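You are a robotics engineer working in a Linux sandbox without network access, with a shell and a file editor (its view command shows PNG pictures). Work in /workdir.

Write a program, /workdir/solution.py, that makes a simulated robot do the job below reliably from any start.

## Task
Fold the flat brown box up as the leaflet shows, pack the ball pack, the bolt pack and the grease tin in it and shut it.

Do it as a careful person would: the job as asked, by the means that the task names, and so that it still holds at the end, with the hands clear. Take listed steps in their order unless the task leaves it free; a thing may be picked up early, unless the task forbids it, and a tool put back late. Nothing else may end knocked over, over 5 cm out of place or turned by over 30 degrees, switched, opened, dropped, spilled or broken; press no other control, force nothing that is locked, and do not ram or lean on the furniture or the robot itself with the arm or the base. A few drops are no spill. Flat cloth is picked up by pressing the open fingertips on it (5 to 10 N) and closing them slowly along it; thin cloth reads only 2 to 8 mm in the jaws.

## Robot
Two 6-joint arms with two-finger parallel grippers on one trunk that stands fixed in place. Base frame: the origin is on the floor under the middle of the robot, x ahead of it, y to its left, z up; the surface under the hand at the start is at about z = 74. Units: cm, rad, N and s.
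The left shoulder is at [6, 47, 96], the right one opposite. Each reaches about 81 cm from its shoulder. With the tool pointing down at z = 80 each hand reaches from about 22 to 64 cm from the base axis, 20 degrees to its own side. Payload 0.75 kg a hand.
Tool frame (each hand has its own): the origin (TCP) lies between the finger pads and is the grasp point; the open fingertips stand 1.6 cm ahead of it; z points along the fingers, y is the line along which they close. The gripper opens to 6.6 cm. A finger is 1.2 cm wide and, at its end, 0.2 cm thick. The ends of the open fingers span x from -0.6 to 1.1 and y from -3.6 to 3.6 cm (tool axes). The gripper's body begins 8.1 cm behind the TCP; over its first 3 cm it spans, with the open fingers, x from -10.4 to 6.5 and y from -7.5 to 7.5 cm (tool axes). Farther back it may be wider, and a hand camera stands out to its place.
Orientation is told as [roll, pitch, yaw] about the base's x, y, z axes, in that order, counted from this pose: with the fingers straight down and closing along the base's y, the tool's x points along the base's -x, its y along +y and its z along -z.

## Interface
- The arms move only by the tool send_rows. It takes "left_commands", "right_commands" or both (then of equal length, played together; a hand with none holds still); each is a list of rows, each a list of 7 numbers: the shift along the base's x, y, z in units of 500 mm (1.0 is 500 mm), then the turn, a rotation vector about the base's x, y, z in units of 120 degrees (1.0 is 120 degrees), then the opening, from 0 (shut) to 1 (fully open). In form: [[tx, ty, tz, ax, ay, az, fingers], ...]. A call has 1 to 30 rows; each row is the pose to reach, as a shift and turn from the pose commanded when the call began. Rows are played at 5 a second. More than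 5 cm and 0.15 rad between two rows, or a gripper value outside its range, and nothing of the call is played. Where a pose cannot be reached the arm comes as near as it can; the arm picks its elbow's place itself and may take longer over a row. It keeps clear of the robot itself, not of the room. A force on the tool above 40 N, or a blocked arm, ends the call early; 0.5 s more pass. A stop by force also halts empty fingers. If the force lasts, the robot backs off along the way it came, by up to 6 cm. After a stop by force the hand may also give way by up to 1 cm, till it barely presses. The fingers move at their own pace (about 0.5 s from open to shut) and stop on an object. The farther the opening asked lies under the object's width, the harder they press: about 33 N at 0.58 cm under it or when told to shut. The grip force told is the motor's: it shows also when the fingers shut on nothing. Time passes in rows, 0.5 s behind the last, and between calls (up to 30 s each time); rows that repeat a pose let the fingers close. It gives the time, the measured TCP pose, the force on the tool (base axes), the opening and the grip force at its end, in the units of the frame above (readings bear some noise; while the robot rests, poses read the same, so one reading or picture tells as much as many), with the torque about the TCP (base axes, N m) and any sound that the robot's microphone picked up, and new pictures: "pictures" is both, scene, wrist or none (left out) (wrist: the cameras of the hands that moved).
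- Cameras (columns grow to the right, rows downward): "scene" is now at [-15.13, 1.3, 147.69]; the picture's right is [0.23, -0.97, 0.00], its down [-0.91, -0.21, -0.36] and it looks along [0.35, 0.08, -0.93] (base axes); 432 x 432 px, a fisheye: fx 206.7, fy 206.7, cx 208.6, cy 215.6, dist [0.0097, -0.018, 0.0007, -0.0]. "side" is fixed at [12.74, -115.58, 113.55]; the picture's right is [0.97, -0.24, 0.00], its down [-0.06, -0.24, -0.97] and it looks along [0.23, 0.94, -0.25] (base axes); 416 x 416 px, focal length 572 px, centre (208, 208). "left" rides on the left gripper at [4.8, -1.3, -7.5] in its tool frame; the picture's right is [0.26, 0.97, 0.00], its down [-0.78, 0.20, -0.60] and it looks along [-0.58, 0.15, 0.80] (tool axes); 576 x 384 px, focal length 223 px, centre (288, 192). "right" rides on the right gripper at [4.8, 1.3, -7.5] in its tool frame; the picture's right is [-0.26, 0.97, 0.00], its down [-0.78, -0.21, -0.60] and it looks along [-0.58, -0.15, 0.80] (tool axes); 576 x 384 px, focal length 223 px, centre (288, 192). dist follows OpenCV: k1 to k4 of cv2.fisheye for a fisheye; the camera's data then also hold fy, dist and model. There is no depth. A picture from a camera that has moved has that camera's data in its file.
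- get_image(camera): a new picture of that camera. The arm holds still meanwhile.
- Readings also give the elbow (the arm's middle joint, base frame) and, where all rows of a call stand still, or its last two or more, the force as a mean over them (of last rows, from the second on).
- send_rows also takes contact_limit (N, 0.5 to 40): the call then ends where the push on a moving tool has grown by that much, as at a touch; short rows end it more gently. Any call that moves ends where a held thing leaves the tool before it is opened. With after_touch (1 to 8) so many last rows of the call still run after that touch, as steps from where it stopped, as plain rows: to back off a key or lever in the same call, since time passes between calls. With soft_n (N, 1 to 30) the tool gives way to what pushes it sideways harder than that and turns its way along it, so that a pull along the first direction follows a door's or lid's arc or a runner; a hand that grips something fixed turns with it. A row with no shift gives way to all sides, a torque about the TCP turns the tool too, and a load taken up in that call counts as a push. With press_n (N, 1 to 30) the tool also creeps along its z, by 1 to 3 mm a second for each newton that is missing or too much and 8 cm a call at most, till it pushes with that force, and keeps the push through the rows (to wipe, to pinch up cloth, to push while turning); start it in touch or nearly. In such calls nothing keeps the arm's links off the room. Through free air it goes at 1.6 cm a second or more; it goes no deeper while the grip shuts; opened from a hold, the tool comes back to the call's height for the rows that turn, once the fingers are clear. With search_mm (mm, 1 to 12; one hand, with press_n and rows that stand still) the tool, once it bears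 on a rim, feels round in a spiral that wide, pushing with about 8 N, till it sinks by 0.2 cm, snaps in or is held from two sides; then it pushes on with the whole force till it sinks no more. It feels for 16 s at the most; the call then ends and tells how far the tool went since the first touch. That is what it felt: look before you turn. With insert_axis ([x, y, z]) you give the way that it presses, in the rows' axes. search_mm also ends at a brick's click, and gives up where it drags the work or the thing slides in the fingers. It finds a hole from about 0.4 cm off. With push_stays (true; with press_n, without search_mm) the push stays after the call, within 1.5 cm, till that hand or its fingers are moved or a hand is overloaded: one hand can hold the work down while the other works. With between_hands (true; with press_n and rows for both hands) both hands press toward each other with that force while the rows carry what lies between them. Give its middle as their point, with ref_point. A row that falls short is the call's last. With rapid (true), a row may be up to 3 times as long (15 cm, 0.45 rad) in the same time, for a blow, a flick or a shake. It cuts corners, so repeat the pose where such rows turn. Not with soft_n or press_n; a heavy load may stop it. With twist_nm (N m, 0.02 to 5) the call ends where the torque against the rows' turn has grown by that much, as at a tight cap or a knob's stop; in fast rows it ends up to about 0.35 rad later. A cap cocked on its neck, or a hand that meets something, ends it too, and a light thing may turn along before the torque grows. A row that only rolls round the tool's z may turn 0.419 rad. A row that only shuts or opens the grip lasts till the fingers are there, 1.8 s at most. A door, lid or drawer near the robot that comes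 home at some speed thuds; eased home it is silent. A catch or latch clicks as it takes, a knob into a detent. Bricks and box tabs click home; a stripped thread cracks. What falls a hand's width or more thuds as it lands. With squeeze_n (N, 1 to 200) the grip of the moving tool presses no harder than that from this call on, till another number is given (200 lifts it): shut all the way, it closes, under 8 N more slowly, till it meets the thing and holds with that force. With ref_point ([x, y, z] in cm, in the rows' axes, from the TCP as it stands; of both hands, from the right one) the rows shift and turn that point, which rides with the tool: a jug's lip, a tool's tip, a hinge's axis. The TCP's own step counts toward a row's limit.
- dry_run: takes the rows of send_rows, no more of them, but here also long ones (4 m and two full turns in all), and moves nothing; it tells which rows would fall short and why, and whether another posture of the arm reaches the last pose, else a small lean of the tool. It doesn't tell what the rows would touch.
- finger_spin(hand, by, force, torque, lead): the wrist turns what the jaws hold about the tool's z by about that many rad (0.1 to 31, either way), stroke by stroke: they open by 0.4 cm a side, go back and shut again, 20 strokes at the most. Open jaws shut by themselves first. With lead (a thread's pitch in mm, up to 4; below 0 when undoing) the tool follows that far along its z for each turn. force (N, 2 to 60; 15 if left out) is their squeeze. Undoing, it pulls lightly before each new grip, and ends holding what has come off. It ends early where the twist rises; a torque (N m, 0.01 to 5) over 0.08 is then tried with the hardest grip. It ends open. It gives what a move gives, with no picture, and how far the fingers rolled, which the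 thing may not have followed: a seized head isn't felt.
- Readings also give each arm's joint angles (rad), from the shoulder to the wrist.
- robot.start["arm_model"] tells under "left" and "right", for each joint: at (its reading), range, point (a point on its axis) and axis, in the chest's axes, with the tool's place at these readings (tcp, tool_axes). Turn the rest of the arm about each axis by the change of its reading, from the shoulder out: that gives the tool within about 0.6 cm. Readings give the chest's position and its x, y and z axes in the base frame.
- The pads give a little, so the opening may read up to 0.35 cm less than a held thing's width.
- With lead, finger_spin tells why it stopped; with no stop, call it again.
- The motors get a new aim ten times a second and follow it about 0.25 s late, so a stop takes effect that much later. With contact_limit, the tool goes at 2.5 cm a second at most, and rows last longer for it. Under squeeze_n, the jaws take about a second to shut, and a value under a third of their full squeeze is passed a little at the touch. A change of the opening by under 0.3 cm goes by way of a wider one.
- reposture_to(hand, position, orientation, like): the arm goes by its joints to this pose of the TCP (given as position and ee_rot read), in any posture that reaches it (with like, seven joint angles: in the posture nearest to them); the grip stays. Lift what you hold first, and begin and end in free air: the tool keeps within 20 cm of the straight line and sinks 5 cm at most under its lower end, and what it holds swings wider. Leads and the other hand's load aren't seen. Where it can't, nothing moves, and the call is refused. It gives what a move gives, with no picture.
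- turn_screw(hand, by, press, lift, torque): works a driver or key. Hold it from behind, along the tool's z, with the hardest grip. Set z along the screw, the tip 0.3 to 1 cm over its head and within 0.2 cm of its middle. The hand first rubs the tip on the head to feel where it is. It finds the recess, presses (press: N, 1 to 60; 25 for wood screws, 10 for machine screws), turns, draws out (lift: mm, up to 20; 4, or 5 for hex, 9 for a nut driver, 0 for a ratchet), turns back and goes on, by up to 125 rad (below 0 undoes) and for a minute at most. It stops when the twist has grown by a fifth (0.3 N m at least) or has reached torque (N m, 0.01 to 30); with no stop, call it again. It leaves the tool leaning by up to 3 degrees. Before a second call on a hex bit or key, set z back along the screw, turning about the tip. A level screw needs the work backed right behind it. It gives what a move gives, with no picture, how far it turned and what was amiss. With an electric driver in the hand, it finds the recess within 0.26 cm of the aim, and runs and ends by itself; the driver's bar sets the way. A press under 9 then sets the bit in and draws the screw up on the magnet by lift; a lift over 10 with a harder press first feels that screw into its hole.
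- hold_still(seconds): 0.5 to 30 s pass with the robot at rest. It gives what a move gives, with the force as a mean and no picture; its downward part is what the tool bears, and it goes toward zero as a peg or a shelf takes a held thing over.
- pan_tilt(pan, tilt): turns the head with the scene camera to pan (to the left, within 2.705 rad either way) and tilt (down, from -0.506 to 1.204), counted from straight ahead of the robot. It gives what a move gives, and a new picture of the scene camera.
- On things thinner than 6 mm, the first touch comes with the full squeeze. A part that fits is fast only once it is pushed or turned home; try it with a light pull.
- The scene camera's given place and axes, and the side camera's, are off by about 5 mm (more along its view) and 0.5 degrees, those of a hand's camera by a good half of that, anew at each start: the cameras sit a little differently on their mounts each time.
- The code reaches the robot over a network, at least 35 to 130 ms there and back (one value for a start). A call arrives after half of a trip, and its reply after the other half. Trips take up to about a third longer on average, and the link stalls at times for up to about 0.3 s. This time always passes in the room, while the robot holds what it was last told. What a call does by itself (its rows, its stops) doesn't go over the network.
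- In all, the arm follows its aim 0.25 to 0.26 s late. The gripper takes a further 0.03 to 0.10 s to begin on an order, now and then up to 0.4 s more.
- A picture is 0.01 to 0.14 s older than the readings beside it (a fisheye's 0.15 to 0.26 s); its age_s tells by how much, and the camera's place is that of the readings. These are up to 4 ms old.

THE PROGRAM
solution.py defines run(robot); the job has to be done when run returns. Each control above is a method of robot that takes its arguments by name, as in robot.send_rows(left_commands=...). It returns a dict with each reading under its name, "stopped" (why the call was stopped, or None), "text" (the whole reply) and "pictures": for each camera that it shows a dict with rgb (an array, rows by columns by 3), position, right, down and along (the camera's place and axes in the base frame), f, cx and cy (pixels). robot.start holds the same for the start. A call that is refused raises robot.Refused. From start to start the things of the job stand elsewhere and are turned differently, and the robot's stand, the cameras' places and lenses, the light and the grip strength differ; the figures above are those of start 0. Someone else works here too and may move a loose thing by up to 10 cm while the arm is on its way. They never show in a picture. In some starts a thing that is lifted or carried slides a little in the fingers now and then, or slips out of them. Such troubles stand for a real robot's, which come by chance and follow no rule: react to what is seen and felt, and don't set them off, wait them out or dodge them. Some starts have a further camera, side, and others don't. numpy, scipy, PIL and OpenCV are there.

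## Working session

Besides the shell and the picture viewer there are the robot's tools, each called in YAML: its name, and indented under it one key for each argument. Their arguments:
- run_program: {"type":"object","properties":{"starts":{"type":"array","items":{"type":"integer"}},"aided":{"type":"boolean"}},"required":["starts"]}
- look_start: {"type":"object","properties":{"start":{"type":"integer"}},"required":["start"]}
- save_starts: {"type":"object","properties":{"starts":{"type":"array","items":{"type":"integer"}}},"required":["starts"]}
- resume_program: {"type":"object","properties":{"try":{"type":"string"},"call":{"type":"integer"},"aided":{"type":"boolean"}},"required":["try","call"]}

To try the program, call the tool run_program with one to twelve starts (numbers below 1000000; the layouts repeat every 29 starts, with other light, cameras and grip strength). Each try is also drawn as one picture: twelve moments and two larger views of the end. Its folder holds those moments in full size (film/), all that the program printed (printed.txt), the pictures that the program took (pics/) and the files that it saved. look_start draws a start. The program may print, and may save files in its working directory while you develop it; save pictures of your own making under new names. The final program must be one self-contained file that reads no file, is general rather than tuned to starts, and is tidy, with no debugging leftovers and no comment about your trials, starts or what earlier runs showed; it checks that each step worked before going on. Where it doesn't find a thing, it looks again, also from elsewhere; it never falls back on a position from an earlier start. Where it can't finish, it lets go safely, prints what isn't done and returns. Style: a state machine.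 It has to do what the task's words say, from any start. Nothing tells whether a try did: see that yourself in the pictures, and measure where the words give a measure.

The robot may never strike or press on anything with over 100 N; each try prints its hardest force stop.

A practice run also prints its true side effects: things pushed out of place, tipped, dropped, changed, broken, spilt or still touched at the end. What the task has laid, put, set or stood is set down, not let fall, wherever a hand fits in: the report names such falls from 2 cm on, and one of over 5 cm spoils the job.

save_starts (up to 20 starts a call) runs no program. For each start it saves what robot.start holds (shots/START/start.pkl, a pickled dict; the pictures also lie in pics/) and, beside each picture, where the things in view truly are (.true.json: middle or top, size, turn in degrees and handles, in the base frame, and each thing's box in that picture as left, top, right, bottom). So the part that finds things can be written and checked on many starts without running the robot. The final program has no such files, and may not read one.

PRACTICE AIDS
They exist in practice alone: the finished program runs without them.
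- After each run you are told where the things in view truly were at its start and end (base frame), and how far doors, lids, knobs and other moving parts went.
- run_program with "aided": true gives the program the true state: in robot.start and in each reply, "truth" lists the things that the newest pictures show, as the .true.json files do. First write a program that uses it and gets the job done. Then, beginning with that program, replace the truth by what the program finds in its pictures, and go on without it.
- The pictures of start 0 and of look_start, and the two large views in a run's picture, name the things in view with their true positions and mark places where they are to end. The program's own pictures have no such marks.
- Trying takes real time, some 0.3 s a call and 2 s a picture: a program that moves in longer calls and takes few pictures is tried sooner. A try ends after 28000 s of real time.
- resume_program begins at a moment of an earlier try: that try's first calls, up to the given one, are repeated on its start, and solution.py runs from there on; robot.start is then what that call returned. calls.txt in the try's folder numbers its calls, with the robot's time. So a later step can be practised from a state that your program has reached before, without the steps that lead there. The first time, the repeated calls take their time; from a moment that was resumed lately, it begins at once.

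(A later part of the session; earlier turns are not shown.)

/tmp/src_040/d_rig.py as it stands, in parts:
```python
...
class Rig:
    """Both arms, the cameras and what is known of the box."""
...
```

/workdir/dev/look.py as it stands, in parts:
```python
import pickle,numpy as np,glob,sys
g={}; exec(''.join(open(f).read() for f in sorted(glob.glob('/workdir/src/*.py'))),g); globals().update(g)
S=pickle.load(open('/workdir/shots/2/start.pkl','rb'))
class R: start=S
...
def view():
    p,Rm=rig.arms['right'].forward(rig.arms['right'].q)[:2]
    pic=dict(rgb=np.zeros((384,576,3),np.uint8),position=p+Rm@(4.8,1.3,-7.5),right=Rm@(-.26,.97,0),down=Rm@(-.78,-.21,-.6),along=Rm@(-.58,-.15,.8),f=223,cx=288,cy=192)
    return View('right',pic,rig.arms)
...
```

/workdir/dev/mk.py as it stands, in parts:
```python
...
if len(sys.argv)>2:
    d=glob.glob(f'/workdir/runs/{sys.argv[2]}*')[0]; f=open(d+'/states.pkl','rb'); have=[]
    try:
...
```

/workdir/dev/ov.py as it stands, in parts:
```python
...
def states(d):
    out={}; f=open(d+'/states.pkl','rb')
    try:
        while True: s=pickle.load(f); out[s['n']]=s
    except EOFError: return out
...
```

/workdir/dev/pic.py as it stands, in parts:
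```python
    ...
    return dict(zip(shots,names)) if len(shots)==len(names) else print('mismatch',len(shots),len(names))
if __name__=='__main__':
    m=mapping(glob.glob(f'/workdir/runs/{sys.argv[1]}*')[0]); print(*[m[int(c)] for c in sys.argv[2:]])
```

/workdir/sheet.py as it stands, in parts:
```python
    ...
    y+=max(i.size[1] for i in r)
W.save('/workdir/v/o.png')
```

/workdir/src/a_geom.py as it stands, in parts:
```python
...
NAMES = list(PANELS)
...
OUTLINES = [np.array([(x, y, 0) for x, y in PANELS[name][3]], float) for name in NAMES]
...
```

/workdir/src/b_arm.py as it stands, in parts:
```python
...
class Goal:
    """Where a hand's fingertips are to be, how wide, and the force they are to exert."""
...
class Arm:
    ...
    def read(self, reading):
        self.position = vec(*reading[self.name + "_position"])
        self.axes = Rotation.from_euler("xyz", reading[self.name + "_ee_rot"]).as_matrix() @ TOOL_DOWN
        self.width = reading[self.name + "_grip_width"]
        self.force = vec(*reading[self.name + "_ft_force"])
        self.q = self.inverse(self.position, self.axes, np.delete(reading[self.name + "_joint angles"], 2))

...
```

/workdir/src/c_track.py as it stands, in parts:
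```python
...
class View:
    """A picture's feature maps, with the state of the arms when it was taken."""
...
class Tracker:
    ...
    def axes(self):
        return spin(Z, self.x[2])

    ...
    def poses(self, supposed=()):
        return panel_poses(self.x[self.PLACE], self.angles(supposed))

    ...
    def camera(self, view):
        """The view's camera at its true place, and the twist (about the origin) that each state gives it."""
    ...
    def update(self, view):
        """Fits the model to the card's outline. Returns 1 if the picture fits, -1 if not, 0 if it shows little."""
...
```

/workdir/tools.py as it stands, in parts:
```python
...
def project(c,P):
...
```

```bash
cd /workdir && cp -r src keep/src_073 && grep -v "^      est" runs/073_start136/log.txt | sed -e 's/ FS=.*//' | awk '/^== clear the way [0-9]/,/^== fold up the far/' | cut -c1-220; echo ......; grep -v "^      est" runs/073_start136/log.txt | sed -e 's/ FS=.*//' | awk '/^== pack the bolt pack/,/TROUBLE/' | head -14 | cut -c1-260
```

```text
== clear the way 9 t=12
10 t=16 |l [-22.68 45.92 20.97] d[0.02 0.01 -0.03] e0.5 F[6 -1 0] w0.00
12 t=18 |l [-17.42 33.79 21.01] d[-0.06 -0.26 0.01] e0.6 F[-6 2 -1] w0.00
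13 item ball pack [66.5 11.1] -70.0 [66.2 11.2 75.0] -70.0
13 item grease tin [56.7 10.0] 0.0 [56.5 10.2 75.0] 31.0
14 t=22 |l [-31.11 35.73 20.97] d[0.06 0.23 -0.03] e0.4 F[5 -1 1] w0.00
15 item bolt pack [53.3 -1.1] 50.0 [52.9 -0.8 75.0] 49.0
16 t=26 |l [-1.89 35.46 4.70] d[0.01 -0.08 0.20] e0.3 F[2 0 1] w6.59
17 item grease tin [56.6 10.0] 0.0 [56.5 10.2 75.0] 31.0
18 t=28 |l [-2.00 35.53 0.66] d[-0.01 0.03 0.06] e0.2 F[1 0 2] w6.59
19 t=30 |l [-2.01 35.57 0.63] d[-0.02 0.07 0.03] e0.3 F[-4 2 4] w5.16
19 CARRY grease tin [56.6 10.0] 0.0 (-30, 15, False) -> [56.8 25.2]
20 t=33 |l [-7.98 49.58 3.10] d[0.08 0.15 -0.30] e0.4 F[0 0 -2] w5.16
21 t=35 |l [-7.96 49.58 3.14] d[0.03 0.00 0.04] e0.1 F[2 -0 -2] w5.16
22 t=37 |l [-8.27 49.35 0.52] d[-0.22 -0.09 -0.08] e0.4 F[2 0 9] w5.16
23 t=38 |l [-8.46 49.35 0.25] d[-0.40 -0.09 -0.35] e0.7 F[1 -0 2] w6.57
24 t=40 |l [-8.24 49.30 5.97] d[-0.18 -0.13 0.07] e0.6 F[1 0 -3] w6.57
25 t=43 |l [-0.63 23.54 4.53] d[-0.15 -0.46 0.03] e0.5 F[1 0 2] w6.57
26 item bolt pack [58.7 -1.6] 54.0 [59.0 -1.3 75.0] 52.0
27 t=45 |l [4.76 26.15 4.43] d[0.12 0.39 -0.07] e0.2 F[2 -0 2] w6.57
28 item bolt pack [60.8 -1.8] 54.0 [60.8 -1.5 75.0] 53.0
29 t=47 |l [6.44 26.55 4.01] d[-0.20 0.11 -0.49] e0.6 F[-6 2 2] w6.57
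30 item bolt pack [60.8 -1.7] 54.0 [60.8 -1.5 75.0] 53.0
31   ! left hand out of reach, approached as far as the arm can: row 3 (row 3: joint 2 at its end (1 is at the shoulder); short by 0.5 cm and 0.0 rad)
31 STOP a hand fell short
31 t=49 |l [6.52 26.42 3.08] d[0.00 0.00 0.00] e0.0 F[6 -2 -0] w6.57
== TROUBLE clear the way 31 a hand fell short
32 t=51 |l [6.52 26.44 3.05] d[0.00 0.02 -0.03] e0.0 F[-2 1 0] w6.57
33 t=52 |l [4.81 27.20 8.73] d[0.20 0.38 -0.27] e0.6 F[3 -0 -2] w6.57
34 t=54 |l [1.06 30.18 15.48] d[-0.09 0.53 -0.52] e0.7 F[8 -3 -1] w6.57
35 t=56 |r [4.58 -12.32 7.78] d[0.01 -0.02 0.01] e0.1 F[0 -1 1] w6.60
36 t=57 |r [4.50 -13.22 11.36] d[-0.07 -0.17 -0.32] e0.7 F[-0 1 -4] w6.60
37 t=58 |r [4.32 -17.65 15.70] d[-0.06 -0.13 -0.30] e0.6 F[6 2 0] w6.60
38 t=64 |l [-28.90 45.24 21.92] d[0.09 -0.02 -0.08] e0.2 F[5 -2 0] w6.57 |r [-1.02 -16.77 22.00] d[0.02 -0.04 -0.00] e0.3 F[4 3 -0] w6.60
39 see scene 1 est[44.2 -23.1] -23.6 T[43.7 -23.2 74.1] -24
39 search -> 1.0
40 t=68 |l [-11.32 16.20 15.09] d[-0.11 -0.19 0.09] e0.4 F[-11 5 -1] w6.57 |r [7.15 -16.46 15.09] d[-0.06 0.03 0.09] e0.3 F[-5 -1 -0] w6.60
42 see left 1 est[44.1 -23.2] -24.0 T[43.7 -23.2 74.1] -24
42 see right 1 est[43.9 -23.2] -24.1 T[43.7 -23.2 74.1] -24
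== clear the way 42 t=68
43 t=72 |l [-22.54 46.03 20.97] d[0.10 0.04 -0.03] e0.4 F[5 -1 0] w0.01
44 item grease tin [56.7 25.5] 0.0 [56.4 25.4 75.0] -30.0
45 t=75 |l [-17.50 34.03 21.11] d[-0.16 -0.09 0.11] e0.3 F[-7 3 -2] w0.01
46 item ball pack [66.5 11.1] -70.0 [66.2 11.2 75.0] -70.0
47 t=79 |l [-30.99 35.91 20.92] d[0.15 0.29 -0.08] e0.6 F[5 -1 2] w0.01
48 item bolt pack [61.2 -1.8] 50.0 [60.8 -1.5 75.0] 53.0
49 peek scene est[43.9 -23.2] -24.1 T[43.7 -23.2 74.1] -24
== fold up the far side 49 t=79
......
== pack the bolt pack 321 t=630
322 t=632 |l [3.64 23.19 20.77] d[-0.22 0.01 -0.23] e0.3 F[1 -1 -3] w0.00
324 t=634 |l [4.23 10.25 21.13] d[0.14 0.07 0.13] e0.4 F[-5 5 -2] w0.00
326 t=638 |l [-7.96 17.02 21.16] d[0.07 0.05 0.16] e0.4 F[4 -3 1] w0.00
327 item bolt pack [62.1 -0.0] 38.0 [61.8 0.1 75.0] 37.0
328 t=642 |l [24.33 -4.62 4.49] d[-0.12 -0.10 -0.01] e0.2 F[1 -3 2] w6.58
329 item bolt pack [61.9 -0.1] 38.0 [61.8 0.1 75.0] 37.0
330   ! left hand out of reach, approached as far as the arm can: row 3 (row 3: joint 2 at its end (1 is at the shoulder); short by 0.6 cm and 0.0 rad)
330 STOP a hand fell short
330 t=644 |l [24.10 -4.44 3.22] d[0.00 0.00 0.00] e0.0 F[-3 1 2] w6.58
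== TROUBLE pack the bolt pack 330 a hand fell short
== pack the bolt pack 341 t=662
342 t=667 |l [3.64 23.21 20.99] d[-0.04 -0.02 -0.01] e0.7 F[-4 2 -2] w0.00
344 t=669 |l [3.94 10.18 20.92] d[-0.08 -0.04 -0.08] e0.5 F[-2 2 -1] w0.00
```

```bash
cd /workdir && for d in runs/073_*; do echo "$d: $(grep "favours {'\(near\|far\) wing': [0-9.]*} {'\(near\|far\) wing': [0-9.]*}" $d/log.txt | grep -v ": 88}" | awk '{printf "%s ", $NF}') | $(grep "favours {'back wall\|favours {'flap" $d/log.txt | awk '{printf "%s ", $NF}')"; done; awk '/^== fold the near wing/,/^== fold the far/' runs/073_start129/log.txt | sed -e 's/FS=[0-9/]* NS=[0-9/]* FFE=[0-9/]* NFE=[0-9/]* FBE=[0-9/]* NBE=[0-9/]* //' | cut -c1-200 | head -16
```

```text
runs/073_start116: 0.62 0.86 0.6 0.62 0.88 0.69  | 0.97 0.95 0.79 0.93 0.96 0.97 
runs/073_start118: 0.62 0.86 0.6 0.62 0.88 0.71  | 0.97 0.95 0.79 0.88 0.96 0.92 
runs/073_start120: 0.62 0.86 0.65 0.62 0.88 0.7  | 0.96 0.95 0.71 0.88 0.96 0.97 
runs/073_start123: 0.62 0.86 0.58 0.62 0.88 0.55  | 0.97 0.95 0.68 0.88 0.97 0.97 
runs/073_start125: 0.62 0.86 0.6 0.62 0.88 0.72  | 0.97 0.95 0.78 0.88 0.96 0.85 
runs/073_start129: 0.62 0.87 0.49 0.62 0.86 0.93 0.62 0.88 0.73  | 0.97 0.95 0.79 0.88 0.96 0.97 
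runs/073_start134: 0.62 0.86 0.58 0.62 0.88 0.68  | 0.97 0.95 0.79 0.88 0.97 0.88 
runs/073_start136: 0.62 0.86 0.61 0.62 0.88 0.72  | 0.97 0.95 0.74 0.88 0.97 0.92 
runs/073_start137: 0.62 0.86 0.6 0.62 0.88 0.75  | 0.97 0.95 0.78 0.88 0.96 0.88 
runs/073_start139: 0.62 0.86 0.6 0.62 0.88 0.52  | 0.97 0.95 0.8 0.89 0.97 0.97 
runs/073_start140: 0.62 0.86 0.59 0.62 0.88 0.67  | 0.97 0.95 0.77 0.88 0.96 0.98 
runs/073_start143: 0.62 0.86 0.73 0.62 0.88 0.65  | 0.97 0.95 0.97 0.88 0.97 0.93 
== fold the near wing 227 t=425
228 t=429 |r [-11.76 -23.32 14.38] d[-0.03 0.03 -0.02] e0.5 F[-2 -3 2] w5.01
229 t=431 |r [-11.21 -20.49 11.68] d[-0.01 -0.07 -0.05] e0.2 F[-2 -3 2] w4.52
230 t=433 |r [-11.18 -20.52 11.65] d[0.01 -0.11 -0.08] e0.8 F[-3 -3 0] w0.19
231 t=438 |r [-7.06 -19.21 13.13] d[-0.36 -0.06 -0.10] e0.9 F[-4 -2 0] w0.18
233 t=448 |r [-9.33 -19.12 13.28] d[-0.09 -0.08 -0.08] e0.4 F[5 4 -4] w0.18
234 t=450 |r [-9.34 -19.10 13.29] d[-0.10 -0.06 -0.07] e0.3 F[1 0 0] w2.99
235 t=452 |r [-11.38 -20.08 23.06] d[-0.08 -0.08 0.06] e0.5 F[-3 -4 -1] w6.59
236 favours {'near wing': 27.200000000000003} {'near wing': 6.800000000000001} -> 0.62
236 favours {'near wing': 47.599999999999994} {'near wing': 27.200000000000003} -> 0.87
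236 favours {'near wing': 68} {'near wing': 47.599999999999994} -> 0.49
236 see right 1 est[37.7 6.0] -1.1 T[38.2 6.1 74.1] 0 FW=89/90 WT=90/89 IW=90/90 BW=42/38 lid=-2/-2 NWG=47/68 flap=-0/-3
== TROUBLE fold the near wing 236 the near wing isn't up
237 t=454 |l [-0.38 2.35 0.42] d[-0.11 0.10 0.01] e0.4 F[-3 2 3] w6.59
238 t=456 |l [-0.50 3.11 8.86] d[-0.22 0.09 -0.14] e0.3 F[0 0 -4] w6.60
239 t=457 |l [-2.56 6.98 15.66] d[-0.20 -0.01 -0.34] e0.3 F[4 -5 -1] w6.60
```

```bash
cd /workdir && cat dev/pic.py | head -20; cat > dev/wingov.py <<'E'
import pickle,numpy as np,glob,sys,json,cv2,base64
from PIL import Image
g={}; exec(''.join(open(f).read() for f in sorted(glob.glob('/workdir/src/*.py'))),g); globals().update(g)
def load(d,n):
    f=open(d+'/states.pkl','rb'); out={}
    try:
        while True: s=pickle.load(f); out[s['n']]=s
    except EOFError: pass
    return out[n]
def rig_at(d,n):
    s=load(d,n)
    class R: start=pickle.load(open('/workdir/shots/2/start.pkl','rb'))
    rig=Rig(R())
    for h,a in s['arms'].items(): rig.arms[h].__dict__.update({k:(Goal(**v[1]) if isinstance(v,tuple) else v) for k,v in a.items()})
    rig.box.__dict__.update(s['box']); return rig,s
def picture(d,cam,rig):
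    a=rig.arms[cam]; best=None
    for j in sorted(glob.glob(f'{d}/pics/*_{cam}.json')):
        m=json.load(open(j)); e=np.linalg.norm(np.array(m['position'])-(a.position+a.axes@(4.8,1.3 if cam=='right' else -1.3,-7.5)))
        if best is None or e<best[0]-0.05: best=(e,j,m)
    m=best[2]; m['rgb']=np.array(Image.open(best[1][:-4]+'png').convert('RGB')); m.setdefault('f',m.get('fx')); return m,best[:2]
if __name__=='__main__':
    ims=[]
    for a in sys.argv[1:]:
        r,n,wing=a.split(':'); wing+=' wing'; d='/workdir/runs/'+r; rig,s=rig_at(d,int(n)); pic,info=picture(d,'right',rig); print(info)
        v=View('right',pic,rig.arms); cam=rig.box.camera(v)[0]; im=cv2.resize(pic['rgb'],None,fx=2,fy=2)
        for ang,col in ((68,(0,255,0)),(47.6,(255,0,0))):
            for R_,S_,O in zip(*rig.box.poses({wing:ang}),OUTLINES):
                if ang==68 or O is OUTLINES[NAMES.index(wing)]: cv2.polylines(im,[np.int32(np.clip(2*cam.project(O@R_.T+S_)+.5,-9999,9999))],True,col,1)
        print(rig.box.half_brown); ims.append(im[100:768,200:950])
    Image.fromarray(np.hstack(ims)).save('/workdir/v/o.png')
E
grep -n "^== fold the far wing" -A10 runs/073_start139/log.txt | cut -c1-120 | tail -4; python3 dev/wingov.py 073_start129:235:near 073_start139:$(grep -B1 -m1 "favours {'far wing" runs/073_start139/log.txt | head -1 | cut -d' ' -f1):far
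```

```text
# pic.py RUN call... -> picture number prefix of the picture(s) taken at that call (runs without FILM)
import sys,glob
def mapping(d):
    calls=[l.split() for l in open(d+'/calls.txt')]
    shots=[int(c[0]) for c in calls if c[-1] in('get_image','pan_tilt')]
    names=[p.split('/')[-1][:-4] for p in sorted(glob.glob(d+'/pics/*.png')) if not p.split('/')[-1].startswith('000')]
    return dict(zip(shots,names)) if len(shots)==len(names) else print('mismatch',len(shots),len(names))
if __name__=='__main__':
    m=mapping(glob.glob(f'/workdir/runs/{sys.argv[1]}*')[0]); print(*[m[int(c)] for c in sys.argv[2:]])
324-265 t=526 |r [11.30 -20.18 23.13] d[-0.00 -0.18 0.13] e0.5 F[-7 -4 -2] w6.54
325-266 favours {'far wing': 27.200000000000003} {'far wing': 6.800000000000001} -> 0.62
326-266 favours {'far wing': 47.599999999999994} {'far wing': 27.200000000000003} -> 0.88
327-266 favours {'far wing': 68} {'far wing': 47.599999999999994} -> 0.52
(np.float64(0.045184291181919765), '/workdir/runs/073_start129/pics/271_right.json')
{'left': np.float32(0.1800507), 'right': np.float32(0.21696143), 'scene': np.float32(0.23911136)}
(np.float64(0.09649884854374846), '/workdir/runs/073_start139/pics/303_right.json')
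{'left': np.float32(0.35293287), 'right': np.float32(0.30206293), 'scene': np.float32(0.33774963)}
```

View /workdir/v/o.png

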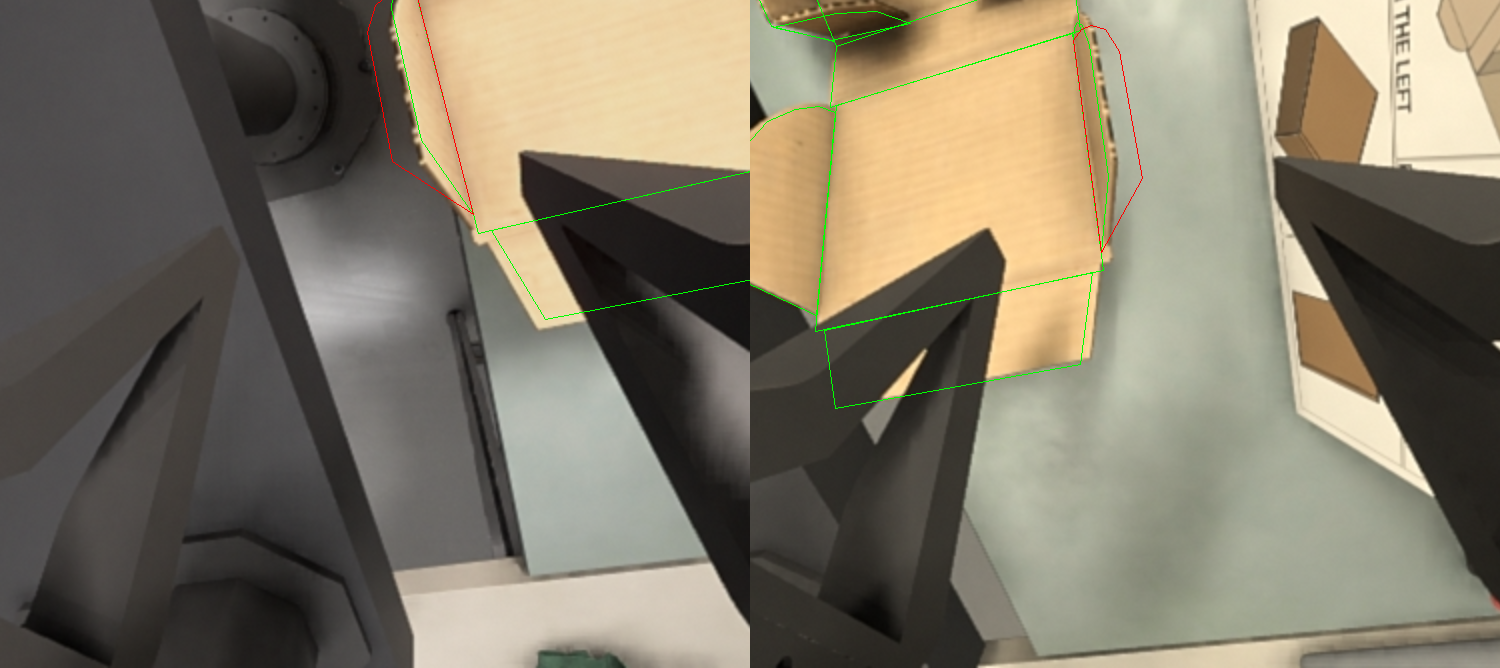

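```bash
cd /workdir && ls && wc -l src/*.py
```

```text
dev
keep
pics
runs
sheet.py
shots
solution.py
src
start0
tools.py
v
  158 src/a_geom.py
  151 src/b_arm.py
  345 src/c_track.py
  117 src/d_rig.py
   90 src/e_items.py
  719 src/f_job.py
   60 src/g_run.py
 1640 total
```

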